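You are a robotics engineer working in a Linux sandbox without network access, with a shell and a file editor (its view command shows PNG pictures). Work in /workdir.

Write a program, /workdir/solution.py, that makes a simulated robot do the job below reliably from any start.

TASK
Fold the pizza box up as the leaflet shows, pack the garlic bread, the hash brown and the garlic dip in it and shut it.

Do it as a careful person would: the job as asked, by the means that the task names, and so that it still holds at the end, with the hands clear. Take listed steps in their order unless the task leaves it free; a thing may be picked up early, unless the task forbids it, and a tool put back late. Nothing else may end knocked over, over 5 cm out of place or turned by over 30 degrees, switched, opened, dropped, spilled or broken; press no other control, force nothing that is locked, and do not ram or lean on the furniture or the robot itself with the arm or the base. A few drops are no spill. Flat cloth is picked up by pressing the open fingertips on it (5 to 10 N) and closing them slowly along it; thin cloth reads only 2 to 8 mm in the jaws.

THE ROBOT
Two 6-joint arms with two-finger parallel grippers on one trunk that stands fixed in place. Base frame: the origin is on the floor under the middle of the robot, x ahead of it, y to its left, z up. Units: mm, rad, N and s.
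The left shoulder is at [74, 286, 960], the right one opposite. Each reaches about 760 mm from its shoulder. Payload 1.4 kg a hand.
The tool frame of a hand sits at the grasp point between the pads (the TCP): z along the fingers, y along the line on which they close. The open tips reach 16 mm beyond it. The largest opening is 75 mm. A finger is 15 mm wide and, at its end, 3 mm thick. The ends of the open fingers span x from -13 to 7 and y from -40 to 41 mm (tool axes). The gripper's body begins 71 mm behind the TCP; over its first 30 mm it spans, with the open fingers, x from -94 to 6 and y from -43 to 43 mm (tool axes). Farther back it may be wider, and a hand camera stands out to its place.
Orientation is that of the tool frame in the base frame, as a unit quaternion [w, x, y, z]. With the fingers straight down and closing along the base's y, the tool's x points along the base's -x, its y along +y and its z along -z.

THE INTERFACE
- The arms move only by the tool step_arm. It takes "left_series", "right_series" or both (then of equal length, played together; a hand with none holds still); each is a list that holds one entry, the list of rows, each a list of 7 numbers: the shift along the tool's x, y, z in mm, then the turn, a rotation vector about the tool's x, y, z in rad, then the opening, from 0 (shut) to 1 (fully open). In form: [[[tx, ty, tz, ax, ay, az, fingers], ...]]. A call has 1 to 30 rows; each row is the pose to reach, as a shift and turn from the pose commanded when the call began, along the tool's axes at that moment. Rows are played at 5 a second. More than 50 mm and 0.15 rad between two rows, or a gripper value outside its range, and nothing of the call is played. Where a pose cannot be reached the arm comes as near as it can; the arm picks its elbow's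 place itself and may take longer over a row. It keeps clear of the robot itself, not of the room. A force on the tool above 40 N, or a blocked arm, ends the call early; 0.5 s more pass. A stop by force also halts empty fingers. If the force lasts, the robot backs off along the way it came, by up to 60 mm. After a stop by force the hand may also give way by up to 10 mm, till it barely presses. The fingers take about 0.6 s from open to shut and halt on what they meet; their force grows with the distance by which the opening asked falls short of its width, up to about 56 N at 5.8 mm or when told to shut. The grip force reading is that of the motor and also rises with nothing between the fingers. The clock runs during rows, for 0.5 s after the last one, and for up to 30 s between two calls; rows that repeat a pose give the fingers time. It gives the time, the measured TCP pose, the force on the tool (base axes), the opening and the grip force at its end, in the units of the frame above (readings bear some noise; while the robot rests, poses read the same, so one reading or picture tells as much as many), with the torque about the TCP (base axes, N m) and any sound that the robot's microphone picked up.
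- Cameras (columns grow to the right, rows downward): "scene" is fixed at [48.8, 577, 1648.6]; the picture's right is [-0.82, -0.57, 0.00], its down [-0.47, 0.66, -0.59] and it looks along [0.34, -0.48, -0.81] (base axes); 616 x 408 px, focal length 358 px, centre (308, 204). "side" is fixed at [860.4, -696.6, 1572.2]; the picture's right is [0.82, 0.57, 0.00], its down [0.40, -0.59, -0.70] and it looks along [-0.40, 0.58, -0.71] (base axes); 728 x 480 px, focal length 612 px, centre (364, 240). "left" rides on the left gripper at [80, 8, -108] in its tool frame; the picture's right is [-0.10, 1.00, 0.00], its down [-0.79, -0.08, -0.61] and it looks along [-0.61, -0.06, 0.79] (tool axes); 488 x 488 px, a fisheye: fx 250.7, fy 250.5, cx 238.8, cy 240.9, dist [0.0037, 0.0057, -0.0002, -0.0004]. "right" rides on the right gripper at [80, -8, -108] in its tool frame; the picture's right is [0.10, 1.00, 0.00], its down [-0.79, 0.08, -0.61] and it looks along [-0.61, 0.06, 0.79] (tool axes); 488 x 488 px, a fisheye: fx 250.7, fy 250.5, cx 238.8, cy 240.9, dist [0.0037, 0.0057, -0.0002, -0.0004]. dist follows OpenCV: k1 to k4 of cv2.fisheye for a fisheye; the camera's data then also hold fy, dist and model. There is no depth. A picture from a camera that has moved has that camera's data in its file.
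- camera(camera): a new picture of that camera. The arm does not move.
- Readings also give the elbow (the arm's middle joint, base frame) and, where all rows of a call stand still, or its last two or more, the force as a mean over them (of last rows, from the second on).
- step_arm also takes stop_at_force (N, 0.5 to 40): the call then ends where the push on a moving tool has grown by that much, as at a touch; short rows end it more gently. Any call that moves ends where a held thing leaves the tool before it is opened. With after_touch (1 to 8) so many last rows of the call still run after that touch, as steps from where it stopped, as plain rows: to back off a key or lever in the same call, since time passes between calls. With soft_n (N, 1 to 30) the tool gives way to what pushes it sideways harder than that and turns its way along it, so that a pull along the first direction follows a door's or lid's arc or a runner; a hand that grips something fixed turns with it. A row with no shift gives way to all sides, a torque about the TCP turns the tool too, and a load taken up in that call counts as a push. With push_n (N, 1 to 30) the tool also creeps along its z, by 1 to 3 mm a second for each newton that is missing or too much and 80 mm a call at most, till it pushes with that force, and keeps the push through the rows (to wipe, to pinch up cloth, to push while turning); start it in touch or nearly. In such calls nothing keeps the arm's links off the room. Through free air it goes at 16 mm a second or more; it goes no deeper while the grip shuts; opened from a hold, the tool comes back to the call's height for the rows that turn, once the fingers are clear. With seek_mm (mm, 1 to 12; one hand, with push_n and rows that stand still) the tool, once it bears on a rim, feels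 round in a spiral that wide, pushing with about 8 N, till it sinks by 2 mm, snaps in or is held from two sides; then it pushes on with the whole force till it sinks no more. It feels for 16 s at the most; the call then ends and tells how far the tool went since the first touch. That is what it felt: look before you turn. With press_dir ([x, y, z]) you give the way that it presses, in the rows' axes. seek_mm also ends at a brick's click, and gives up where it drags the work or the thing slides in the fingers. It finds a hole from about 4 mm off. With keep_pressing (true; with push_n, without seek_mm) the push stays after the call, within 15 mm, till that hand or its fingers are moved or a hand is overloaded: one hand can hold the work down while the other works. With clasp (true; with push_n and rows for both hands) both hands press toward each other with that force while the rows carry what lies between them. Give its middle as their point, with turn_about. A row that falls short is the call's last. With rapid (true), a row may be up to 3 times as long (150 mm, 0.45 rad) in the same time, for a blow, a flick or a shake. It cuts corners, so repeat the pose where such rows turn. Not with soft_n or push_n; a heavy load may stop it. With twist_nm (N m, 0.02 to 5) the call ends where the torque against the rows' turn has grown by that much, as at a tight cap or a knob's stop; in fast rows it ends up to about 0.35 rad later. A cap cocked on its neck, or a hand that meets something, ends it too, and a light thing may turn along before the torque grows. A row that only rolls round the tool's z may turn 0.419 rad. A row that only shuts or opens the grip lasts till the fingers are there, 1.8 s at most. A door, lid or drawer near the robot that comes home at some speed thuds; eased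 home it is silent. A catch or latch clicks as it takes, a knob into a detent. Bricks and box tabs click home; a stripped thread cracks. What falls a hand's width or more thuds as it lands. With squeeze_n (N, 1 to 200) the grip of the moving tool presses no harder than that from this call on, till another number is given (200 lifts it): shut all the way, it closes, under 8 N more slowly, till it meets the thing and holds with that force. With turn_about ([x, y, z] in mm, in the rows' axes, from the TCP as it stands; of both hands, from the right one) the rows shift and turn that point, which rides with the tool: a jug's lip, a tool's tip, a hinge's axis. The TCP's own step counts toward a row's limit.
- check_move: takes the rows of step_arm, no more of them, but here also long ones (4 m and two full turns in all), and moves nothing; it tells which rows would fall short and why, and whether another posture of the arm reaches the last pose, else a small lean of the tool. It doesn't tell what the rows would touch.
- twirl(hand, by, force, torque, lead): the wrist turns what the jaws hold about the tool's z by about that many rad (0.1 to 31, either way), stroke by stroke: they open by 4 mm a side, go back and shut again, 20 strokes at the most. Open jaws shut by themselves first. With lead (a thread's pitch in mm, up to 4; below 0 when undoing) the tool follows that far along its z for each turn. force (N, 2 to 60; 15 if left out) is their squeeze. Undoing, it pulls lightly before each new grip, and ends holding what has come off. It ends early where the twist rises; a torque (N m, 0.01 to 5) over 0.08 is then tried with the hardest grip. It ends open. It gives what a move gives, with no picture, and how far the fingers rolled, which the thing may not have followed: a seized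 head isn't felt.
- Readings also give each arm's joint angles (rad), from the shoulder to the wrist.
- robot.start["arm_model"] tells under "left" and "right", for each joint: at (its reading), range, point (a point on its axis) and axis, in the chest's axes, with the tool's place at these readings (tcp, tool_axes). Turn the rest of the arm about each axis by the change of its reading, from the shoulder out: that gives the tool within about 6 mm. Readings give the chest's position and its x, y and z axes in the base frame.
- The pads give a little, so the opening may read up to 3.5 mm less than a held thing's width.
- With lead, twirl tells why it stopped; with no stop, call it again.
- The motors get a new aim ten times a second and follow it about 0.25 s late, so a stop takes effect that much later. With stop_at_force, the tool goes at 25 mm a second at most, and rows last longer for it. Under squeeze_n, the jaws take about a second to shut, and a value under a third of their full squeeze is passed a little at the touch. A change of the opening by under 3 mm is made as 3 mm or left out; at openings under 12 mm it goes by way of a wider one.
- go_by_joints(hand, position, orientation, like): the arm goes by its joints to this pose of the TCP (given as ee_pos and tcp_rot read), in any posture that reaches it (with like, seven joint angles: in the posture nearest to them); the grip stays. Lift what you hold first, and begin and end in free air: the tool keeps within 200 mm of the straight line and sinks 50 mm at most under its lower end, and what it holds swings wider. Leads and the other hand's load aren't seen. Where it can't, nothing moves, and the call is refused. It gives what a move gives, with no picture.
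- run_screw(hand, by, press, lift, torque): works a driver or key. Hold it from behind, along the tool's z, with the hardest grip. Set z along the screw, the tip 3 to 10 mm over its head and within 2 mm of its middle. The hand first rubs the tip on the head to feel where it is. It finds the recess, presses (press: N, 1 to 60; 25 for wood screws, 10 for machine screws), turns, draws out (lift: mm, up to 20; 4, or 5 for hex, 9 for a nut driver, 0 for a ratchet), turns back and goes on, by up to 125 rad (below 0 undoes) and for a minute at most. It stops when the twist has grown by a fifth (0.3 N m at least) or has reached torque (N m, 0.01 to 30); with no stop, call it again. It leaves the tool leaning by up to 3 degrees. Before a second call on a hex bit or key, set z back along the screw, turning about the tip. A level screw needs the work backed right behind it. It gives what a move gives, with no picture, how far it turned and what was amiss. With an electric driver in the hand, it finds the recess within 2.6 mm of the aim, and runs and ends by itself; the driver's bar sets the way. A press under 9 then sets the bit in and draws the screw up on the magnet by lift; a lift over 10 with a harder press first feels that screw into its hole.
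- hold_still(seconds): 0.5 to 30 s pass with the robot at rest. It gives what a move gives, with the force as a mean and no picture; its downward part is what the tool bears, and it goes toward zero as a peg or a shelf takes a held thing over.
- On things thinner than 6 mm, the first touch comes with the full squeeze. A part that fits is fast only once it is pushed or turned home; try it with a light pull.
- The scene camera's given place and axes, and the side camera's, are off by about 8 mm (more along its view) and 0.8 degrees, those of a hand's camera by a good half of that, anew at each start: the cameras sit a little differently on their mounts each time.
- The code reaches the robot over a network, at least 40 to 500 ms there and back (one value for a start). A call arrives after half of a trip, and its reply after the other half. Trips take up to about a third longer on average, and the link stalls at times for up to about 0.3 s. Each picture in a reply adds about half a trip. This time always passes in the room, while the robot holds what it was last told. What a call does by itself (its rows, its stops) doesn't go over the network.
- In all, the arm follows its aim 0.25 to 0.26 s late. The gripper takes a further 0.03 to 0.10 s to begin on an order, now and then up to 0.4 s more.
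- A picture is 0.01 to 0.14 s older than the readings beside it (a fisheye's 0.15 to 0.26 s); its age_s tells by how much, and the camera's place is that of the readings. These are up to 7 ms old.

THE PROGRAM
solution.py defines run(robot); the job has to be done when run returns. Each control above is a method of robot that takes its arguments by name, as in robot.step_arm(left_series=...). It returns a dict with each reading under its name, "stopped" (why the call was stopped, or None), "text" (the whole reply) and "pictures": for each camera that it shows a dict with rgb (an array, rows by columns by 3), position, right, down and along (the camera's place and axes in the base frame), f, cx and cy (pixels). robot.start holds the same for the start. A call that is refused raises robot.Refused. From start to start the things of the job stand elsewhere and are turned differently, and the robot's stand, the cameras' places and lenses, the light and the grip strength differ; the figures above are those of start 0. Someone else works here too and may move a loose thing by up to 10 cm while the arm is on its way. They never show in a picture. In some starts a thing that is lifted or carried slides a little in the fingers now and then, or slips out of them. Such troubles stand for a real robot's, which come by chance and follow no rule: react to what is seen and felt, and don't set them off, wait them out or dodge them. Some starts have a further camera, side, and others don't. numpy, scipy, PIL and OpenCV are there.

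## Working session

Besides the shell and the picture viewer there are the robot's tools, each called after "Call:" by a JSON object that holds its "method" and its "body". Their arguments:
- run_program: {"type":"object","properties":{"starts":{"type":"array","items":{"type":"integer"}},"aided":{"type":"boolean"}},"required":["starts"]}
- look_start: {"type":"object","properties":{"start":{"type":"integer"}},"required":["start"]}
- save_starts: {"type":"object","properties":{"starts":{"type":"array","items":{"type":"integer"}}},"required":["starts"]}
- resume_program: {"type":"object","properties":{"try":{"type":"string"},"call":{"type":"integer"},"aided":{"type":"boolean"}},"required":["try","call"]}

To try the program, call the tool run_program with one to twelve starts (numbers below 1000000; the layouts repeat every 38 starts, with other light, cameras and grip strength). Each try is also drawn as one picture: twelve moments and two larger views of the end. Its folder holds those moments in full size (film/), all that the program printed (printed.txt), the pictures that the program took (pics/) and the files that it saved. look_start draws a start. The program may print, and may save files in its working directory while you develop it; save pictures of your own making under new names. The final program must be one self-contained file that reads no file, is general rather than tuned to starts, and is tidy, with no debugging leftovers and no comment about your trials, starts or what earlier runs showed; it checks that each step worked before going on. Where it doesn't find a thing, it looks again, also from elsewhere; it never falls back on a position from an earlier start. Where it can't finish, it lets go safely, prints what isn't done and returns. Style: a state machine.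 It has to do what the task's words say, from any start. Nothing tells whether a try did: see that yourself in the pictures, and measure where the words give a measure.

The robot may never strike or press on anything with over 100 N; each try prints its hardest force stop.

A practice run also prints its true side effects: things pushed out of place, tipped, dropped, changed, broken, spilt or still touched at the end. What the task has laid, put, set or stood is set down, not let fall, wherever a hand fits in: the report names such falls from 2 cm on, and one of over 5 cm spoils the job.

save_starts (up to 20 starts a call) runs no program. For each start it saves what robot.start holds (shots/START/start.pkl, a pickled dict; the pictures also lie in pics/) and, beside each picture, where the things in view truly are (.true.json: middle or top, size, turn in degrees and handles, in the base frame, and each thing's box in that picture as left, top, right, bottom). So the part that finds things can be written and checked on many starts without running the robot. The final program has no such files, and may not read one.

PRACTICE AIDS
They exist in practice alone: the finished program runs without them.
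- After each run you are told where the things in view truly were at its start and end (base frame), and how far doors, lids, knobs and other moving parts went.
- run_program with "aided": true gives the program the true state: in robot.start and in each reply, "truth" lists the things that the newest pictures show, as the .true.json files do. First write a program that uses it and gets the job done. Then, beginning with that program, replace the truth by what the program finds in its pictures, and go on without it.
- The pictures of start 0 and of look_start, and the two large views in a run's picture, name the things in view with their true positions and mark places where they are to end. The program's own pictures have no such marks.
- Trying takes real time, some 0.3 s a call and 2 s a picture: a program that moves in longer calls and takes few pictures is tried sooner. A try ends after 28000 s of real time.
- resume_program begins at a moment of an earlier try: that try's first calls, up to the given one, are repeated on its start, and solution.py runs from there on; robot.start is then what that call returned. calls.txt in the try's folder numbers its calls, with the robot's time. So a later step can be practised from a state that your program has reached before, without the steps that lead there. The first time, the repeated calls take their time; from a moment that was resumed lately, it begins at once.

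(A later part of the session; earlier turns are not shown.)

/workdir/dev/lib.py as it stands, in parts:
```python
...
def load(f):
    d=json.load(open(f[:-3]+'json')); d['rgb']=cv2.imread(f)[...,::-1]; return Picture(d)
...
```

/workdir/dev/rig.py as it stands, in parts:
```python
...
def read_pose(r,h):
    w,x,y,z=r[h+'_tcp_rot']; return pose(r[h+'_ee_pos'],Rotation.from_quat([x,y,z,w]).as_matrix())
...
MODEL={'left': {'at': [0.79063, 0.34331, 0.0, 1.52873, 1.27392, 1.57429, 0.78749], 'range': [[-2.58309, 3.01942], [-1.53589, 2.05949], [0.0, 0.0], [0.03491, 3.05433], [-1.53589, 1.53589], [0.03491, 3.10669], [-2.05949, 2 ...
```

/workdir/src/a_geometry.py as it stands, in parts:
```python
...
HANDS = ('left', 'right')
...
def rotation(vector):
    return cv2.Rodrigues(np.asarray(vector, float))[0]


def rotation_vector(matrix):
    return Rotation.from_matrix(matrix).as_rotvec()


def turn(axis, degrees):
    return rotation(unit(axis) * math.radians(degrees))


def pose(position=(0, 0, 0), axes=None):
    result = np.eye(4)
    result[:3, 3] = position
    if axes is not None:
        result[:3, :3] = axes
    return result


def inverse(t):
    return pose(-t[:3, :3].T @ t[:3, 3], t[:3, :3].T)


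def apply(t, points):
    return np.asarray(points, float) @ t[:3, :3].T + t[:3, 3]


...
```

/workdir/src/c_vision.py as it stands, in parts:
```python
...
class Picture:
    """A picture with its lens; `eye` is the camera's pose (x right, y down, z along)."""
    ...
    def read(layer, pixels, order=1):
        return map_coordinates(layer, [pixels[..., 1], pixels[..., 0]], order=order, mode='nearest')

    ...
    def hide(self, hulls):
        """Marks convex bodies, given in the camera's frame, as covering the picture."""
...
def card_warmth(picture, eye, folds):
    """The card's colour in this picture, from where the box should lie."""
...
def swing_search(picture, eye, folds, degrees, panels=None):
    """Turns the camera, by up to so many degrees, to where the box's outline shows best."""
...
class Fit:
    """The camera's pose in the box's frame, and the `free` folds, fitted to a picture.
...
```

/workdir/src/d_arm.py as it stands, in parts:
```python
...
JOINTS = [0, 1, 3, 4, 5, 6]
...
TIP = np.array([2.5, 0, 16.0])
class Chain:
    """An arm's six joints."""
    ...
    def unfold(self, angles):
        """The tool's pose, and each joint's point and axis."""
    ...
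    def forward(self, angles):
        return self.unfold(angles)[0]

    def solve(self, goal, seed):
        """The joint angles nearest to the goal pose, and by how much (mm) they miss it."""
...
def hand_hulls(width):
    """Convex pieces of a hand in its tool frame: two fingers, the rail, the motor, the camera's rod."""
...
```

Call:
{"method": "run_program", "body": {"starts": [1,2], "aided": true}}

```text
start 1: the program ran to its end; ended at 163 s after 90 calls; force stops 0; side effects: none; picture: runs/010_start1/film.png
truly, at the start (base frame, mm): pizza box middle [341.0, 84.0, 741.0], turned -18.0 degrees; garlic bread middle [424.0, -404.0, 760.0], turned -130.0 degrees; pizza box inside top [342.0, 86.0, 743.0], turned -18.0 degrees; hash brown middle [366.0, -334.0, 759.0], turned -140.0 degrees; garlic dip middle [293.0, -290.0, 764.0], turned -122.0 degrees; order board middle [363.0, -344.0, 745.0], turned -134.0 degrees; pizza box front wall middle [302.0, -40.0, 741.0], turned to -0.0 degrees (shut 90.0, open 0.0); pizza box left side middle [222.0, 122.0, 741.0], turned to 0.0 degrees (shut 90.0, open 0.0); pizza box left front ear middle [182.0, -4.0, 741.0], turned to 0.0 degrees (shut 90.0, open 0.0); pizza box wall top middle [294.0, -67.0, 741.0], turned to -0.0 degrees (shut 90.0, open 0.0); pizza box inner wall middle [286.0, -92.0, 741.0], turned to 0.0 degrees (shut 90.0, open 0.0); pizza box right side middle [461.0, 46.0, 741.0], turned to 0.0 degrees (shut 90.0, open 0.0); pizza box right front ear middle [421.0, -80.0, 741.0], turned to -0.0 degrees (shut 90.0, open 0.0); pizza box back wall middle [381.0, 209.0, 741.0], turned to -0.0 degrees (shut 90.0, open 0.0); pizza box left back ear middle [261.0, 246.0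, 741.0], turned to 0.0 degrees (shut 90.0, open 0.0); pizza box right back ear middle [500.0, 171.0, 741.0], turned to 0.0 degrees (shut 90.0, open 0.0)
truly, at the end (base frame, mm): pizza box middle [341.0, 84.0, 741.0], turned -18.0 degrees; garlic bread middle [424.0, -404.0, 760.0], turned -130.0 degrees; pizza box inside top [342.0, 86.0, 743.0], turned -18.0 degrees; hash brown middle [366.0, -334.0, 759.0], turned -140.0 degrees; garlic dip middle [293.0, -290.0, 764.0], turned -122.0 degrees; pizza box left lid wing middle [309.0, 367.0, 741.0], turned to 0.0 degrees (shut 90.0, open 0.0); order board middle [363.0, -344.0, 745.0], turned -134.0 degrees; pizza box lid flap middle [455.0, 444.0, 741.0], turned to 0.0 degrees (shut 90.0, open 0.0); pizza box lid middle [419.0, 329.0, 741.0], turned to 0.0 degrees (shut 90.0, open 0.0); pizza box left back ear middle [261.0, 246.0, 741.0], turned to 0.0 degrees (shut 90.0, open 0.0); pizza box back wall middle [381.0, 209.0, 741.0], turned to -0.0 degrees (shut 90.0, open 0.0); pizza box right lid wing middle [530.0, 297.0, 741.0], turned to 0.0 degrees (shut 90.0, open 0.0); pizza box left side middle [222.0, 122.0, 741.0], turned to 0.0 degrees (shut 90.0, open 0.0); pizza box right back ear middle [500.0, 171.0, 741.0], turned to 0.0 degrees (shut 90.0, open 0.0); pizza box inner wall middle [286.0, -92.0, 741.0], turned to 0.0 degrees (shut 90.0, open 0.0); pizza box wall top middle [294.0, -67.0, 741.0], turned to -0.0 degrees (shut 90.0, open 0.0)
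truly, parts that move: pizza box front wall turns from 90 (shut) to 0 (open) degrees: -0 at the start, -0 to -0 on the way, -0 at the end; pizza box left side turns from 90 (shut) to 0 (open) degrees: 0 at the start, 0 to 0 on the way, 0 at the end; pizza box left front ear turns from 90 (shut) to 0 (open) degrees: 0 at the start, 0 to 0 on the way, 0 at the end; pizza box wall top turns from 90 (shut) to 0 (open) degrees: -0 at the start, -0 to -0 on the way, -0 at the end; pizza box inner wall turns from 90 (shut) to 0 (open) degrees: 0 at the start, 0 to 0 on the way, 0 at the end; pizza box right side turns from 90 (shut) to 0 (open) degrees: 0 at the start, 0 to 0 on the way, 0 at the end; pizza box right front ear turns from 90 (shut) to 0 (open) degrees: -0 at the start, -0 to -0 on the way, -0 at the end; pizza box back wall turns from 90 (shut) to 0 (open) degrees: -0 at the start, -0 to -0 on the way, -0 at the end
  >> stops so far: 1
  >> stopped in row 10 (right hand): the arm was blocked (arm near the robot's body); the commanded pose is now the measured one
  >> stops so far: 1
  >> stops so far: 1

start 2: the program ran to its end; ended at 181 s after 90 calls; force stops 0; side effects: none; picture: runs/010_start2/film.png
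truly, at the start (base frame, mm): pizza box middle [373.0, 127.0, 741.0], turned -5.0 degrees; garlic bread middle [394.0, -213.0, 760.0], turned -11.0 degrees; pizza box inside top [373.0, 129.0, 743.0], turned -5.0 degrees; hash brown middle [361.0, -298.0, 759.0], turned -21.0 degrees; garlic dip middle [359.0, -383.0, 764.0], turned -3.0 degrees; order board middle [372.0, -296.0, 745.0], turned -15.0 degrees; pizza box left front ear middle [237.0, 6.0, 741.0], turned to -0.0 degrees (shut 90.0, open 0.0); pizza box front wall middle [362.0, -3.0, 741.0], turned to -0.0 degrees (shut 90.0, open 0.0); pizza box left side middle [248.0, 138.0, 741.0], turned to 0.0 degrees (shut 90.0, open 0.0); pizza box wall top middle [360.0, -31.0, 741.0], turned to 0.0 degrees (shut 90.0, open 0.0); pizza box inner wall middle [357.0, -57.0, 741.0], turned to 0.0 degrees (shut 90.0, open 0.0); pizza box right front ear middle [487.0, -16.0, 741.0], turned to -0.0 degrees (shut 90.0, open 0.0); pizza box left back ear middle [259.0, 267.0, 741.0], turned to 0.0 degrees (shut 90.0, open 0.0); pizza box right side middle [498.0, 116.0, 741.0], turned to 0.0 degrees (shut 90.0, open 0.0); pizza box back wall middle [384.0, 257.0, 741.0], turned to -0.0 degrees (shut 90.0, open 0.0); pizza box right back ear middle [509.0, 246.0, 741.0], turned to 0.0 degrees (shut 90.0, open 0.0)
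truly, at the end (base frame, mm): pizza box middle [373.0, 127.0, 741.0], turned -5.0 degrees; garlic bread middle [394.0, -213.0, 760.0], turned -11.0 degrees; pizza box inside top [373.0, 129.0, 743.0], turned -5.0 degrees; hash brown middle [361.0, -298.0, 759.0], turned -21.0 degrees; garlic dip middle [359.0, -383.0, 764.0], turned -3.0 degrees; pizza box left lid wing middle [280.0, 395.0, 741.0], turned to 0.0 degrees (shut 90.0, open 0.0); pizza box lid middle [395.0, 382.0, 741.0], turned to 0.0 degrees (shut 90.0, open 0.0); pizza box lid flap middle [405.0, 503.0, 741.0], turned to 0.0 degrees (shut 90.0, open 0.0); order board middle [372.0, -296.0, 745.0], turned -15.0 degrees; pizza box left back ear middle [259.0, 267.0, 741.0], turned to 0.0 degrees (shut 90.0, open 0.0); pizza box back wall middle [384.0, 257.0, 741.0], turned to -0.0 degrees (shut 90.0, open 0.0); pizza box right lid wing middle [511.0, 376.0, 741.0], turned to 0.0 degrees (shut 90.0, open 0.0); pizza box right back ear middle [509.0, 246.0, 741.0], turned to 0.0 degrees (shut 90.0, open 0.0); pizza box left side middle [248.0, 138.0, 741.0], turned to 0.0 degrees (shut 90.0, open 0.0); pizza box right side middle [498.0, 116.0, 741.0], turned to 0.0 degrees (shut 90.0, open 0.0); pizza box inner wall middle [357.0, -57.0, 741.0], turned to 0.0 degrees (shut 90.0, open 0.0)
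truly, parts that move: pizza box left front ear turns from 90 (shut) to 0 (open) degrees: -0 at the start, -0 to -0 on the way, -0 at the end; pizza box front wall turns from 90 (shut) to 0 (open) degrees: -0 at the start, -0 to -0 on the way, -0 at the end; pizza box left side turns from 90 (shut) to 0 (open) degrees: 0 at the start, 0 to 0 on the way, 0 at the end; pizza box wall top turns from 90 (shut) to 0 (open) degrees: 0 at the start, 0 to 0 on the way, 0 at the end; pizza box inner wall turns from 90 (shut) to 0 (open) degrees: 0 at the start, 0 to 0 on the way, 0 at the end; pizza box right front ear turns from 90 (shut) to 0 (open) degrees: -0 at the start, -0 to -0 on the way, -0 at the end; pizza box left back ear turns from 90 (shut) to 0 (open) degrees: 0 at the start, 0 to 0 on the way, 0 at the end; pizza box right side turns from 90 (shut) to 0 (open) degrees: 0 at the start, 0 to 0 on the way, 0 at the end
```

```bash
cd /workdir; cat >> dev/lib.py <<'E'
exec(open('/workdir/dev/rig.py').read())
def true_box(truth):
    """box pose averaged over the flat panels' centres"""
    t={x['name']:x for x in truth}; b=t['pizza box']
    return pose([*b['centre'][:2],740],turn(Z,b['yaw']))
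TN={'left side':'side-','right side':'side+','left front ear':'front ear-','right front ear':'front ear+','left back ear':'back ear-','right back ear':'back ear+','front wall':'front','wall top':'top','inner wall':'inner','back wall':'back','lid':'lid','lid flap':'flap','left lid wing':'wing-','right lid wing':'wing+'}
E
cat > dev/fitarm.py <<'E'
exec(open('dev/lib.py').read())
data={}
for run,B in (('010_start1',pose([341.3,84.1,740],turn(Z,-17.6))),('010_start2',pose([373,127,740],turn(Z,-4.9)))):
    log=pickle.load(open(f'runs/{run}/log.pkl','rb'))
    for e in log:
        h=e['cam']; p=Picture(e['pic']); T=read_pose(e['reply'],h); M=inverse(T)@p.eye
        p.hide([apply(inverse(M),x) for x in hand_hulls(e['reply'][h+'_gripper_width'])[:6]])
        e0=inverse(B)@p.eye; p.card_warmth=card_warmth(p,e0,{})
        best=None
        for dz in (-7,0,7):
            e1=swing_search(p,pose([0,0,dz])@e0,{},7); F=Fit(p,e0,{},[15,15,15,6,6,6],e0[:3,3],start=e1)
            if best is None or F.count>best.count: best=F
        F=best
        data.setdefault((run,h),[]).append(dict(q=np.array(e['reply'][h+'_joint angles'])[JOINTS],T=T,M=M,eye=B@F.eye,B=B,cov=F.covariance,n=F.count,share=F.share,change=F.change,cmd=e['cmd'][h],w=e['reply'][h+'_gripper_width']))
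    for h in HANDS: print(run,h,[(d['n'],round(d['share'],1)) for d in data[run,h]])
pickle.dump(data,open('dev/armdata.pkl','wb'))
E
python3 dev/fitarm.py; cat > dev/fitarm2.py <<'E'
exec(open('dev/lib.py').read())
data=pickle.load(open('dev/armdata.pkl','rb'))
def torques(K,q):
    T,pts,axs=K.unfold(q)
    masses=[(1,1.3,(pts[1]+pts[2])/2),(2,1.0,(pts[2]+pts[3])/2),(3,0.45,(pts[3]+pts[4])/2),(4,0.4,pts[5]),(5,0.7,apply(T,[-42,0,-95]))]
    return np.array([sum(np.cross(c-pts[j],-Z*m*9.81/1000)@axs[j] for k,m,c in masses if k>=j) for j in range(6)])
for key,D in data.items():
    K=Chain(MODEL[key[1]],np.array([0,0,960.])); D=[d for d in D if d['n']>70 and d['share']>0.6]
    tau=np.array([torques(K,d['q']) for d in D])
    def res(x,mode,raw=False):
        out=[]
        for d,t in zip(D,tau):
            dq=np.radians(x[6:12]+(x[12:18]*t if mode>=1 else 0)+(x[18:24]*np.tanh(t/0.05) if mode>=2 else 0))
            T=K.forward(d['q']+dq)@inverse(K.forward(d['q']))@d['T']
            eye=T@d['M']@pose(x[:3],rotation(np.radians(x[3:6])))
            Bi=inverse(d['B']); a=Bi@eye; b=Bi@d['eye']
            e=np.r_[b[:3,3]-a[:3,3],np.degrees(rotation_vector(b[:3,:3]@a[:3,:3].T))]
            if raw:
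                tip=apply(inverse(d['M']),TIP); out.append(np.r_[apply(b,tip)-apply(a,tip),e[3:]])
            else: out.append(np.linalg.solve(np.linalg.cholesky(d['cov']+np.diag([.3,.3,.3,.1,.1,.1])**2),e))
        if raw: return np.array(out)
        return np.r_[np.ravel(out),x[:3]/3,x[3:6]/.5,x[6:12]/3,x[12:18]/3,x[18:24]/2]
    print(key,len(D),'raw tip err mean',res(np.zeros(24),0,True).mean(0),'sd',res(np.zeros(24),0,True).std(0))
    for mode in (0,1,2):
        r=least_squares(res,np.zeros(24),args=(mode,),loss='soft_l1'); x=r.x
        np.set_printoptions(precision=2)
        print(mode,'cost %.0f'%r.cost,'rms',res(x,mode,True).std(0),'\n   mount',x[:6],'off',x[6:12],'c',x[12:18],'b',x[18:] if mode==2 else '')
    print('   track err',np.array([d['T'][:3,3]-d['cmd'][:3,3] for d in D]).std(0))
E
python3 dev/fitarm2.py
```

```text
010_start1 left [(211, 0.7), (188, 0.8), (198, 0.9), (251, 0.7), (238, 0.7), (130, 0.8), (334, 0.8), (239, 0.8), (139, 0.7), (207, 0.8), (231, 0.7), (201, 0.7), (193, 0.5), (160, 0.6), (256, 0.8), (326, 0.7), (271, 0.7), (250, 0.7), (290, 0.6), (258, 0.9), (121, 0.7), (191, 0.8)]
010_start1 right [(204, 0.5), (255, 0.7), (276, 0.7), (280, 0.7), (232, 0.7), (283, 0.7), (225, 0.8), (204, 0.7), (285, 0.7), (228, 0.6), (125, 0.7), (289, 0.6), (214, 0.8), (361, 0.7), (220, 0.5), (190, 0.6), (216, 0.7), (184, 0.8), (256, 0.6), (249, 0.7), (192, 0.6), (262, 0.8)]
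010_start2 left [(290, 0.7), (206, 0.9), (219, 0.6), (212, 0.8), (259, 0.8), (304, 0.8), (192, 0.9), (209, 0.7), (122, 0.8), (273, 0.8), (253, 0.9), (190, 0.9), (200, 0.8), (273, 0.8), (175, 0.6), (354, 0.9), (180, 0.8), (200, 0.8), (337, 0.9), (236, 0.7), (267, 0.8), (149, 0.7)]
010_start2 right [(290, 0.9), (255, 0.8), (334, 0.9), (231, 0.9), (147, 0.8), (297, 0.7), (276, 0.8), (378, 0.8), (238, 0.9), (270, 0.8), (185, 0.8), (205, 0.7), (219, 0.8), (266, 0.9), (219, 0.7), (299, 0.8), (283, 0.8), (238, 0.6), (296, 0.9), (144, 0.9), (187, 0.7), (236, 0.8)]
('010_start1', 'left') 21 raw tip err mean [-2.5  3.4 -0.6 -0.3  1.4  1.1] sd [1.5 5.3 4.4 1.1 0.5 0.4]
0 cost 285 rms [1.68 2.83 2.03 0.38 0.28 0.22] 
   mount [-0.44 -2.87 -3.76 -0.17 -0.15 -0.19] off [-0.72  1.32 -1.74  2.32 -0.16  0.67] c [0. 0. 0. 0. 0. 0.] b 
1 cost 257 rms [1.31 2.8  2.07 0.38 0.35 0.2 ] 
   mount [-0.44 -5.75 -0.62 -0.16  0.09 -0.02] off [-0.82  0.04 -2.02  2.7  -0.52  0.54] c [ 0.    0.09 -0.    1.34 -0.09 -0.39] b 
2 cost 256 rms [1.24 2.83 2.09 0.39 0.35 0.2 ] 
   mount [-0.3  -5.63 -0.65 -0.14  0.1  -0.02] off [-0.78  0.04 -1.46  2.64 -0.54  0.57] c [-0.    0.08  0.01  1.32  0.82 -0.06] b [-0.    0.02 -0.61  0.01 -0.18 -0.52]
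   track err [0.56 0.61 0.59]
('010_start1', 'right') 19 raw tip err mean [-0.08 -7.22  0.37 -0.73 -1.25 -2.  ] sd [3.91 3.35 3.02 1.14 0.7  0.37]
0 cost 81 rms [0.88 1.66 0.88 0.18 0.18 0.19] 
   mount [-1.1  -3.63 -5.82  0.26  0.24  0.48] off [0.52 0.14 0.01 0.5  2.4  2.11] c [0. 0. 0. 0. 0. 0.] b 
1 cost 76 rms [0.82 1.79 0.96 0.13 0.18 0.18] 
   mount [-1.01 -4.28 -5.14  0.25  0.27  0.54] off [ 0.54 -0.15 -0.35  0.42  2.47  2.07] c [ 0.    0.01  0.08  0.36  0.43 -0.36] b 
2 cost 75 rms [0.82 1.77 0.94 0.13 0.18 0.19] 
   mount [-1.05 -4.23 -5.17  0.23  0.25  0.51] off [ 0.54 -0.1  -0.2   0.39  2.45  2.08] c [ 0.    0.01  0.07  0.27  0.38 -0.02] b [-0.   -0.04 -0.09  0.09  0.   -0.17]
   track err [0.64 0.5  0.67]
('010_start2', 'left') 20 raw tip err mean [-0.54  7.6   2.28  0.78  2.99  1.55] sd [2.64 6.14 4.25 1.5  0.73 0.22]
0 cost 385 rms [3.58 4.56 1.25 0.38 0.35 0.17] 
   mount [ 1.02 -2.25  1.28  0.16  0.43  0.26] off [-0.92  1.27 -3.36  5.43  0.01  0.65] c [0. 0. 0. 0. 0. 0.] b 
1 cost 331 rms [2.22 4.5  1.74 0.39 0.43 0.19] 
   mount [ 0.76 -3.39  2.35  0.27  0.4   0.28] off [-0.92  0.87 -3.07  5.2  -0.06  0.74] c [-0.    0.02 -0.1   1.5  -1.08 -0.2 ] b 
2 cost 325 rms [2.04 4.59 1.8  0.38 0.49 0.2 ] 
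   mount [ 1.27 -3.68  2.78  0.27  0.38  0.25] off [-0.89  0.56 -2.64  5.22 -0.04  0.77] c [ 0.    0.02  0.02  0.62 -0.41  0.  ] b [ 0.    0.24 -0.98  0.52 -0.16  0.04]
   track err [0.95 0.78 0.75]
('010_start2', 'right') 22 raw tip err mean [ 7.41 -0.47 -7.52 -0.73  1.07  2.25] sd [8.74 5.58 3.8  0.99 0.66 0.39]
0 cost 132 rms [1.16 1.47 0.97 0.21 0.19 0.19] 
   mount [ 3.56  7.28 11.12 -0.5   0.15 -0.19] off [-1.35  1.1  -0.64  1.16 -1.4  -3.3 ] c [0. 0. 0. 0. 0. 0.] b 
1 cost 114 rms [0.98 1.44 0.89 0.19 0.17 0.17] 
   mount [ 3.41  6.25 12.21 -0.51  0.13 -0.19] off [-1.36  1.19 -0.79  1.24 -1.44 -3.33] c [ 0.   -0.02 -0.    0.54  0.51 -0.9 ] b 
2 cost 103 rms [0.92 1.31 0.91 0.2  0.15 0.17] 
   mount [ 3.39  6.26 12.01 -0.45  0.16 -0.16] off [-1.35  0.75 -0.11  1.13 -1.42 -3.31] c [ 0.   -0.01 -0.12  0.32  2.37 -0.05] b [ 0.    0.33 -0.05  0.17 -0.39 -0.44]
   track err [0.7  0.61 0.94]
```

```bash
cd /workdir; ls; wc -l src/* dev/*
```

```text
dev
pics
runs
shots
solution.py
src
start0
view
    84 src/a_geometry.py
   130 src/b_box.py
   223 src/c_vision.py
    60 src/d_arm.py
   216 dev/armdata.pkl
   108 dev/base.py
    26 dev/camutil.py
    15 dev/e1.py
    28 dev/e2.py
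    11 dev/e3.py
    29 dev/e4.py
    26 dev/e5.py
     7 dev/e6.py
    17 dev/e7.py
    16 dev/fitarm.py
    28 dev/fitarm2.py
     2 dev/last
    25 dev/lib.py
     2 dev/mk
    16 dev/mont.py
    41 dev/rig.py
    17 dev/survey.py
    14 dev/survey2.py
     6 dev/up.py
  1147 total
```

```bash
cd /workdir; cat src/a_geometry.py src/b_box.py src/c_vision.py src/d_arm.py
```

```text
import math

import cv2
import numpy as np
from scipy.ndimage import gaussian_filter, map_coordinates
from scipy.optimize import least_squares
from scipy.spatial.transform import Rotation

X, Y, Z = np.eye(3)
HANDS = ('left', 'right')


# --------------------------------------------------------------------------
# Geometry (mm; poses are 4 x 4 matrices)
# --------------------------------------------------------------------------

def unit(v):
    v = np.asarray(v, float)
    return v / np.linalg.norm(v, axis=-1, keepdims=True)


def sind(degrees):
    return math.sin(math.radians(degrees))


def cosd(degrees):
    return math.cos(math.radians(degrees))


def rotation(vector):
    return cv2.Rodrigues(np.asarray(vector, float))[0]


def rotation_vector(matrix):
    return Rotation.from_matrix(matrix).as_rotvec()


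def turn(axis, degrees):
    return rotation(unit(axis) * math.radians(degrees))


def pose(position=(0, 0, 0), axes=None):
    result = np.eye(4)
    result[:3, 3] = position
    if axes is not None:
        result[:3, :3] = axes
    return result


def inverse(t):
    return pose(-t[:3, :3].T @ t[:3, 3], t[:3, :3].T)


def apply(t, points):
    return np.asarray(points, float) @ t[:3, :3].T + t[:3, 3]


def about(point, matrix):
    """The pose that turns space by `matrix` round `point`."""
    point = np.asarray(point, float)
    return pose(point - matrix @ point, matrix)


def tool_axes(along, camera_side):
    """Tool axes with the fingers pointing `along` and x (the camera) toward `camera_side`."""
    z = unit(along)
    x = unit(np.asarray(camera_side, float) - z * (z @ camera_side))
    return np.column_stack([x, np.cross(z, x), z])


def blend(a, b, share):
    """The pose that lies `share` of the way from a to b."""
    swing = rotation(rotation_vector(a[:3, :3].T @ b[:3, :3]) * share)
    return pose(a[:3, 3] + share * (b[:3, 3] - a[:3, 3]), a[:3, :3] @ swing)


def gap(a, b):
    """Distance (mm) and angle (rad) between two poses."""
    return (np.linalg.norm(a[:3, 3] - b[:3, 3]),
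            np.linalg.norm(rotation_vector(a[:3, :3].T @ b[:3, :3])))


def heading(t):
    return math.degrees(math.atan2(t[1, 0], t[0, 0]))


# --------------------------------------------------------------------------
# The box.  Its frame has the origin under the middle of the floor, u across
# the blank, v toward the lid and z up.  "-" and "+" name the sign of u.
# --------------------------------------------------------------------------

CARD = 3.0
SIDE_U, SIDE_EDGE_U, EAR_V = 101.5, 149.7, 103.2
FRONT_V, TOP_V, INNER_V, INNER_EDGE_V = -106.5, -154.5, -161.2, -207.0
BACK_V, LID_V, FLAP_V, FLAP_EDGE_V = 106.9, 154.7, 358.2, 398.5
WING_U, WING_EDGE_U = 97.2, 137.5
WALL = SIDE_EDGE_U - SIDE_U
SIGNS = {'-': -1, '+': 1}


class Panel:
    """One stiff piece of the blank: its parent, the crease to it, and its cut edges."""

    def __init__(self, parent, crease, cuts):
        self.parent = parent
        self.cuts = [np.array(cut, float) for cut in cuts]
        corners = np.vstack(self.cuts + ([crease] if crease else [])).astype(np.float32)
        self.hull = cv2.convexHull(corners)[:, 0].astype(float)
        self.middle = self.hull.mean(0)
        along = np.roll(self.hull, -1, 0) - self.hull
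        self.normals = unit(np.column_stack([along[:, 1], -along[:, 0]]))
        self.offsets = (self.normals * self.hull).sum(1)
        self.crease = None
        if crease:
            self.crease = np.array([[*end, CARD / 2] for end in crease])
            self.axis = unit(self.crease[1] - self.crease[0])
            if np.cross(self.axis, np.r_[self.middle, 0] - self.crease[0])[2] < 0:
                self.axis = -self.axis


def mirrored(points, sign):
    return [(sign * u, v) for u, v in points]


def both(points):
    return [mirrored(points, -1), mirrored(points, 1)]


def across(half, v):
    return [(-half, v), (half, v)]


def blank_panels():
    corners = [(SIDE_U, FRONT_V), (SIDE_U, -EAR_V)], [(SIDE_U, EAR_V), (SIDE_U, BACK_V)]
    tab = [(98.5, INNER_V), (96, INNER_EDGE_V), (74, INNER_EDGE_V), (72.5, -210.2),
           (40.5, -210.2), (39, INNER_EDGE_V), (0, INNER_EDGE_V)]
    panels = {
        'floor': Panel(None, None, both(corners[0]) + both(corners[1])),
        'front': Panel('floor', across(SIDE_U, FRONT_V), both([(103, FRONT_V), (103, TOP_V)])),
        'top': Panel('front', across(98.5, TOP_V), both([(98.5, TOP_V), (98.5, INNER_V)])),
        'inner': Panel('top', across(98.5, INNER_V), both(tab)),
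        'back': Panel('floor', across(SIDE_U, BACK_V), both([(103, BACK_V), (103, LID_V)])),
        'lid': Panel('back', across(WING_U, LID_V),
                     both([(WING_U, LID_V), (WING_U, 161)]) + both([(WING_U, 352), (WING_U, FLAP_V)])),
        'flap': Panel('lid', across(93, FLAP_V), both([(93, FLAP_V), (81.5, FLAP_EDGE_V), (0, FLAP_EDGE_V)])),
    }
    wing = [(WING_U, 161), (108, 165), (118, 173), (127, 185), (WING_EDGE_U, 205),
            (WING_EDGE_U, 337), (WING_U, 352)]
    for end, sign in SIGNS.items():
        panels['side' + end] = Panel('floor', mirrored([(SIDE_U, -EAR_V), (SIDE_U, EAR_V)], sign),
                                     [mirrored([(SIDE_EDGE_U, -EAR_V), (SIDE_EDGE_U, EAR_V)], sign)])
        for name, way, tip in (('front ear', -1, 162.7), ('back ear', 1, 158.3)):
            ear = [(105, way * EAR_V), (105, way * tip), (138.5, way * tip),
                   (148, way * (tip - 17)), (148, way * EAR_V)]
            panels[name + end] = Panel('side' + end, mirrored([ear[0], ear[-1]], sign), [mirrored(ear, sign)])
        panels['wing' + end] = Panel('lid', mirrored([wing[0], wing[-1]], sign), [mirrored(wing, sign)])
    return panels


PANELS = blank_panels()
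SLOTS = both([(38, -97.8), (75, -97.8), (75, -102.2), (38, -102.2), (38, -97.8)])


def panel_poses(folds):
    """For each panel, the pose that takes its flat place to its folded place."""
    poses = {}
    for name, panel in PANELS.items():
        if panel.parent is None:
            poses[name] = np.eye(4)
        else:
            poses[name] = poses[panel.parent] @ about(panel.crease[0], turn(panel.axis, folds.get(name, 0)))
    return poses


def first_hits(poses, eye, targets):
    """Where the lines from the eye to the targets meet each panel (0 eye, 1 target, inf never)."""
    hits = np.full((len(PANELS), len(targets)), np.inf)
    for row, (name, panel) in enumerate(PANELS.items()):
        back = inverse(poses[name])
        start = apply(back, eye)
        way = apply(back, targets) - start
        with np.errstate(divide='ignore', invalid='ignore'):
            for face in (0, CARD):
                share = (face - start[2]) / way[:, 2]
                spot = start[:2] + share[:, None] * way[:, :2]
                inside = (share > 0) & (spot @ panel.normals.T <= panel.offsets).all(1)
                hits[row] = np.where(inside, np.minimum(share, hits[row]), hits[row])
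    return hits


def line_marks(spacing=7.0):
    """Points along all cut edges and creases: panel, is-crease, place, direction, outward normal."""
    marks = []

    def add(name, a, b, is_crease, inside, outward=1):
        length = np.linalg.norm(b - a)
        along = (b - a) / length
        normal = np.array([along[1], -along[0]])
        normal *= outward * np.sign(normal @ (a - inside))
        count = int((length - 3) / spacing + 0.4)
        for k in range(count):
            place = a + along * (1.5 + (length - 3) * (k + 0.5) / count)
            marks.append((list(PANELS).index(name), is_crease, [*place, CARD / 2], [*along, 0], [*normal, 0]))

    for name, panel in PANELS.items():
        for cut in panel.cuts:
            for a, b in zip(cut, cut[1:]):
                add(name, a, b, False, panel.middle)
        if panel.crease is not None:
            add(name, panel.crease[0, :2], panel.crease[1, :2], True, panel.middle)
    return [np.array(column) for column in zip(*marks)]


MARK_PANEL, MARK_CREASE, MARK_PLACE, MARK_ALONG, MARK_OUT = line_marks()


# --------------------------------------------------------------------------
# Pictures
# --------------------------------------------------------------------------

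class Picture:
    """A picture with its lens; `eye` is the camera's pose (x right, y down, z along)."""

    def __init__(self, data):
        self.rgb = np.asarray(data['rgb'], np.float32)
        axes = np.column_stack([data['right'], data['down'], data['along']])
        self.eye = pose(data['position'], Rotation.from_matrix(axes).as_matrix())
        self.focal = np.array([data['f'], data.get('fy', data['f'])])
        self.centre = np.array([data['cx'], data['cy']])
        self.dist = data['dist'] if data.get('model') == 'fisheye' else None
        smooth = gaussian_filter(self.rgb, (0.6, 0.6, 0))
        red, blue = smooth[..., 0], smooth[..., 2]
        self.warmth = (red - blue) / (red + blue + 25)
        self.light = np.log(smooth.mean(2) + 12)
        self.usable = np.zeros(self.light.shape, np.uint8)
        self.usable[4:-4, 4:-4] = 1
        if self.dist is not None:
            rows, columns = np.indices(self.usable.shape)
            self.usable[np.hypot(columns - self.centre[0], rows - self.centre[1]) > 1.06 * self.focal[0]] = 0

    def project(self, points):
        """Pixels of points given in the camera's frame."""
        side, depth = points[..., :2], points[..., 2:]
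        if self.dist is None:
            return self.centre + self.focal * side / np.maximum(depth, 1e-3)
        radius = np.linalg.norm(side, axis=-1, keepdims=True) + 1e-9
        angle = np.minimum(np.arctan2(radius, depth), 1.7)
        bent = angle * (1 + sum(k * angle ** (2 * i + 2) for i, k in enumerate(self.dist)))
        return self.centre + self.focal * side * bent / radius

    def rays(self, pixels):
        """Unit directions, in the camera's frame, of pixels."""
        side = (np.asarray(pixels, float) - self.centre) / self.focal
        bent = np.linalg.norm(side, axis=-1, keepdims=True) + 1e-9
        if self.dist is None:
            angle = np.arctan(bent)
        else:
            angle = bent
            for _ in range(5):
                angle = bent / (1 + sum(k * angle ** (2 * i + 2) for i, k in enumerate(self.dist)))
        return np.concatenate([side / bent * np.sin(angle), np.cos(angle)], -1)

    @staticmethod
    def read(layer, pixels, order=1):
        return map_coordinates(layer, [pixels[..., 1], pixels[..., 0]], order=order, mode='nearest')

    def sees(self, pixels):
        return self.read(self.usable, pixels, 0) > 0

    def hide(self, hulls):
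        """Marks convex bodies, given in the camera's frame, as covering the picture."""
        cover = np.zeros_like(self.usable)
        for hull in hulls:
            share = np.linspace(0, 1, 5)[:, None, None, None]
            lines = self.project(hull[:, None] * share + hull[None] * (1 - share)).reshape(-1, 2)
            cv2.fillConvexPoly(cover, cv2.convexHull(np.clip(lines, -2000, 2000).astype(np.int32)), 1)
        self.usable[cv2.dilate(cover, np.ones((11, 11), np.uint8)) > 0] = 0


OUTLINE, OVERLAP, SCORE = 0, 1, 2


def mark_places(poses, chosen, lifts):
    frames = np.array([poses[name] for name in PANELS])[MARK_PANEL[chosen]]
    places = MARK_PLACE[chosen] + lifts[:, None] * Z
    return np.einsum('nij,nj->ni', frames[:, :3, :3], places) + frames[:, :3, 3], frames[:, :3, :3]


class Lines:
    """The box's lines as a picture should show them, from the camera pose `eye` in the box's frame.

    An OUTLINE has card on its inner side only, an OVERLAP on both, a SCORE is an unfolded crease.
    """

    def __init__(self, picture, eye, folds, panels=None):
        poses = panel_poses(folds)
        every = np.arange(len(MARK_PANEL))
        middle, axes = mark_places(poses, every, np.zeros(len(every)))
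        along = np.einsum('nij,nj->ni', axes, MARK_ALONG)
        out = np.einsum('nij,nj->ni', axes, MARK_OUT)
        sight = middle - eye[:3, 3]
        aside = unit(np.cross(along, sight))
        aside *= np.sign((aside * out).sum(1))[:, None]
        facing = -np.sign((axes[:, :, 2] * sight).sum(1))
        fold = np.array([abs(folds.get(name, 0)) for name in PANELS])[MARK_PANEL]
        score = MARK_CREASE & (fold < 20)
        lifts = CARD / 2 * np.where(score, facing, np.sign((axes[:, :, 2] * aside).sum(1)))
        places = middle + lifts[:, None] * axes[:, :, 2]
        distance = np.linalg.norm(sight, axis=1)
        hidden = first_hits(poses, eye[:3, 3], places - 1.0 * out).min(0) < 1 - 9 / distance
        backed = np.isfinite(first_hits(poses, eye[:3, 3], places + 2.0 * aside).min(0))
        narrow = np.isfinite(first_hits(poses, eye[:3, 3], places + 5.0 * aside).min(0))
        kinds = np.where(score, SCORE, np.where(backed, OVERLAP, OUTLINE))
        into = inverse(eye)
        pixels = picture.project(apply(into, places))
        tangents = picture.project(apply(into, places + along)) - pixels
        normals = unit(tangents)[:, ::-1] * [1, -1]
        outward = picture.project(apply(into, places + aside)) - pixels
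        normals *= np.sign((normals * outward).sum(1))[:, None]
        keep = (~hidden & picture.sees(pixels) & (np.linalg.norm(tangents, axis=1) > 0.15)
                & (np.abs((axes[:, :, 2] * unit(sight)).sum(1)) > 0.06) & (score | (backed == narrow)))
        if panels is not None:
            keep &= np.isin(MARK_PANEL, [list(PANELS).index(name) for name in panels])
        self.chosen, self.lifts, self.kinds = every[keep], lifts[keep], kinds[keep]
        self.places, self.pixels, self.normals = places[keep], pixels[keep], normals[keep]

    def evidence(self, picture, reach):
        """How much each line shows (0 to 1) when moved along its normal, and those shifts in pixels."""
        shifts = np.arange(-reach - 3, reach + 3.01, 0.5)
        tangents = self.normals[:, ::-1] * [1, -1]
        grid = (self.pixels[:, None, None] + shifts[None, :, None, None] * self.normals[:, None, None]
                + np.array([-2., 0, 2])[None, None, :, None] * tangents[:, None, None])
        warmth = picture.read(picture.warmth, grid).mean(2)
        light = picture.read(picture.light, grid).mean(2)
        outline = (warmth[:, 3:-9] - warmth[:, 9:-3]) / 0.10
        overlap = np.abs(light[:, 4:-8] - light[:, 8:-4]) / 0.12
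        score = (np.minimum(light[:, :-12], light[:, 12:]) - light[:, 6:-6]) / 0.04
        on_card = np.minimum(warmth[:, :-12], warmth[:, 12:]) > picture.card_warmth - 0.08
        by_card = warmth[:, :-12] > picture.card_warmth - 0.08
        kinds = self.kinds[:, None]
        value = np.where(kinds == OUTLINE, outline * by_card, np.where(kinds == OVERLAP, overlap, score) * on_card)
        value = np.maximum(value, 0) * picture.sees(grid[:, 6:-6, 1])
        return value / (1 + value), shifts[6:-6]

    def match(self, picture, reach):
        """The pixel where each line is found, and its weight (0 if it is not)."""
        value, shifts = self.evidence(picture, reach)
        best = (value * (1 - 0.35 * (shifts / reach) ** 2)).argmax(1).clip(1, len(shifts) - 2)
        rows = np.arange(len(best))
        sharp = value / (1 - value)
        before, peak, after = (sharp[rows, best + k] for k in (-1, 0, 1))
        fine = 0.25 * (after - before) / np.maximum(2 * peak - before - after, 1e-6)
        found = (peak > 0.45) & (peak >= np.maximum(before, after))
        weight = found * np.array([1.0, 0.5, 0.4])[self.kinds]
        return self.pixels + (shifts[best] + fine.clip(-0.5, 0.5))[:, None] * self.normals, weight


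def card_warmth(picture, eye, folds):
    """The card's colour in this picture, from where the box should lie."""
    poses = panel_poses(folds)
    spots = np.vstack([apply(poses[name], np.c_[0.8 * panel.hull + 0.2 * panel.middle, np.zeros(len(panel.hull))])
                       for name, panel in PANELS.items()] +
                      [[(u, v, CARD) for u in range(-80, 81, 20) for v in range(-80, 81, 20)]])
    pixels = picture.project(apply(inverse(eye), spots))
    pixels = pixels[picture.sees(pixels)]
    return np.percentile(picture.read(picture.warmth, pixels), 70) if len(pixels) else 0.2


def swing_search(picture, eye, folds, degrees, panels=None):
    """Turns the camera, by up to so many degrees, to where the box's outline shows best."""
    lines = Lines(picture, eye, folds, panels)
    if len(lines.pixels) < 10:
        return eye
    reach = math.ceil(1.5 * math.radians(degrees) * picture.focal[0])
    value, shifts = lines.evidence(picture, reach)
    value = gaussian_filter(value, (0, 2.5)) * np.where(lines.kinds == OUTLINE, 1, 0.3)[:, None]
    points = apply(inverse(eye), lines.places)
    slopes = np.array([((picture.project(points @ turn(axis, 1)) - lines.pixels) * lines.normals).sum(1)
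                       for axis in (X, Y, Z)])
    steps = np.linspace(-degrees, degrees, 21)
    swings = np.stack(np.meshgrid(steps, steps, steps[::2] * 0.8), -1).reshape(-1, 3)
    index = np.rint((swings @ slopes - shifts[0]) * 2).astype(int).clip(0, len(shifts) - 1)
    total = value[np.arange(len(points)), index].sum(1) * (1 - 0.05 * ((swings / degrees) ** 2).sum(1))
    return eye @ pose(axes=rotation(np.radians(swings[total.argmax()])))


class Fit:
    """The camera's pose in the box's frame, and the `free` folds, fitted to a picture.

    `spread` is how far the guess may be off: mm along the box's u, v, z, then degrees round them,
    turning about `pivot`.  `free` maps each fold that may change to its own spread in degrees.
    """

    def __init__(self, picture, eye, folds, spread, pivot, free=None, reaches=(9, 5, 3, 2), start=None, panels=None):
        free = free or {}
        self.guess, self.pivot, self.names = eye, np.asarray(pivot, float), list(free)
        self.given = dict(folds)
        scale = np.r_[spread, list(free.values())]
        change = np.zeros(len(scale))
        if start is not None:
            move = start @ inverse(eye)
            change[:6] = np.r_[apply(move, self.pivot) - self.pivot, np.degrees(rotation_vector(move[:3, :3]))]
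        self.count, self.share, self.covariance = 0, 0.0, np.diag(scale ** 2)
        for reach in reaches:
            lines = Lines(picture, *self.state(change), panels)
            if len(lines.pixels) < 8:
                break
            found, weight = lines.match(picture, reach)

            def errors(trial):
                trial_eye, trial_folds = self.state(trial)
                places = mark_places(panel_poses(trial_folds), lines.chosen, lines.lifts)[0]
                return ((picture.project(apply(inverse(trial_eye), places)) - found) * lines.normals).sum(1)

            now = errors(change)
            slopes = np.array([(errors(change + 0.01 * e) - now) / 0.01 for e in np.eye(len(scale))]).T
            step = np.zeros(len(scale))
            for width in (reach, reach / 2, reach / 3, reach / 4, reach / 4):
                left = now + slopes @ step
                trust = weight / (1 + (left / max(width, 0.6)) ** 2) ** 2
                information = slopes.T @ (slopes * trust[:, None]) + np.diag(scale ** -2.0)
                step = -np.linalg.solve(information, slopes.T @ (trust * now) + change / scale ** 2)
            change += step
            good = (weight > 0) & (np.abs(now + slopes @ step) < 1.0)
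            outline = lines.kinds == OUTLINE
            self.count, self.share = int(good.sum()), float(good[outline].sum() / max(outline.sum(), 1))
            self.covariance = np.linalg.inv(information)
        self.change = change
        self.eye, self.folds = self.state(change)
        self.doubt = np.sqrt(np.diag(self.covariance))

    def state(self, change):
        move = pose(change[:3]) @ about(self.pivot, rotation(np.radians(change[3:6])))
        folds = dict(self.given)
        for name, delta in zip(self.names, change[6:]):
            folds[name] = folds.get(name, 0) + delta
        return move @ self.guess, folds


# --------------------------------------------------------------------------
# The arms
# --------------------------------------------------------------------------

JOINTS = [0, 1, 3, 4, 5, 6]
OPEN = 75.0
TIP = np.array([2.5, 0, 16.0])


class Chain:
    """An arm's six joints."""

    def __init__(self, model, chest):
        self.home = np.array(model['at'])[JOINTS]
        self.limits = np.array(model['range'])[JOINTS]
        self.points = np.array(model['point'])[JOINTS] + chest
        self.axes = unit(np.array(model['axis'])[JOINTS])
        self.tool = pose(np.array(model['tcp']) + chest,
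                         Rotation.from_matrix(np.array(model['tool_axes']).T).as_matrix())

    def unfold(self, angles):
        """The tool's pose, and each joint's point and axis."""
        link, points, axes = np.eye(4), [], []
        for point, axis, change in zip(self.points, self.axes, angles - self.home):
            points.append(apply(link, point))
            axes.append(link[:3, :3] @ axis)
            link = link @ about(point, rotation(axis * change))
        return link @ self.tool, np.array(points), np.array(axes)

    def forward(self, angles):
        return self.unfold(angles)[0]

    def solve(self, goal, seed):
        """The joint angles nearest to the goal pose, and by how much (mm) they miss it."""
        angles = np.array(seed, float)
        for _ in range(40):
            tool, points, axes = self.unfold(angles)
            error = np.r_[goal[:3, 3] - tool[:3, 3], 200 * cv2.Rodrigues(goal[:3, :3] @ tool[:3, :3].T)[0].ravel()]
            if error @ error < 1e-3:
                break
            slopes = np.vstack([np.cross(axes, tool[:3, 3] - points).T, 200 * axes.T])
            step = np.linalg.solve(slopes.T @ slopes + 20 * np.eye(6), slopes.T @ error)
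            angles = np.clip(angles + step * min(1, 0.4 / (np.abs(step).max() + 1e-9)), *self.limits.T)
        return angles, float(np.linalg.norm(error))


def hand_hulls(width):
    """Convex pieces of a hand in its tool frame: two fingers, the rail, the motor, the camera's rod."""
    profile = [(16, 1.5, 3.0), (0, -16, 5.5), (-12, -28, 8), (-32, -48, 18), (-50, -80, 28), (-66, -92, 28)]
    hulls = []
    for sign in (-1, 1):
        finger = np.array([(x, sign * (width / 2 + y), z) for z, back, thick in profile
                           for x in (6.0, back) for y in (0, thick)])
        hulls += [finger[:12], finger[8:]]
    for xs, ys, zs in (((-94, 8), (-46, 46), (-92, -62)), ((-76, -12), (-32, 32), (-165, -92)),
                       ((-12, 98), (-18, 18), (-124, -92))):
        hulls.append(np.array([(x, y, z) for x in xs for y in ys for z in zs], float))
    return hulls
```

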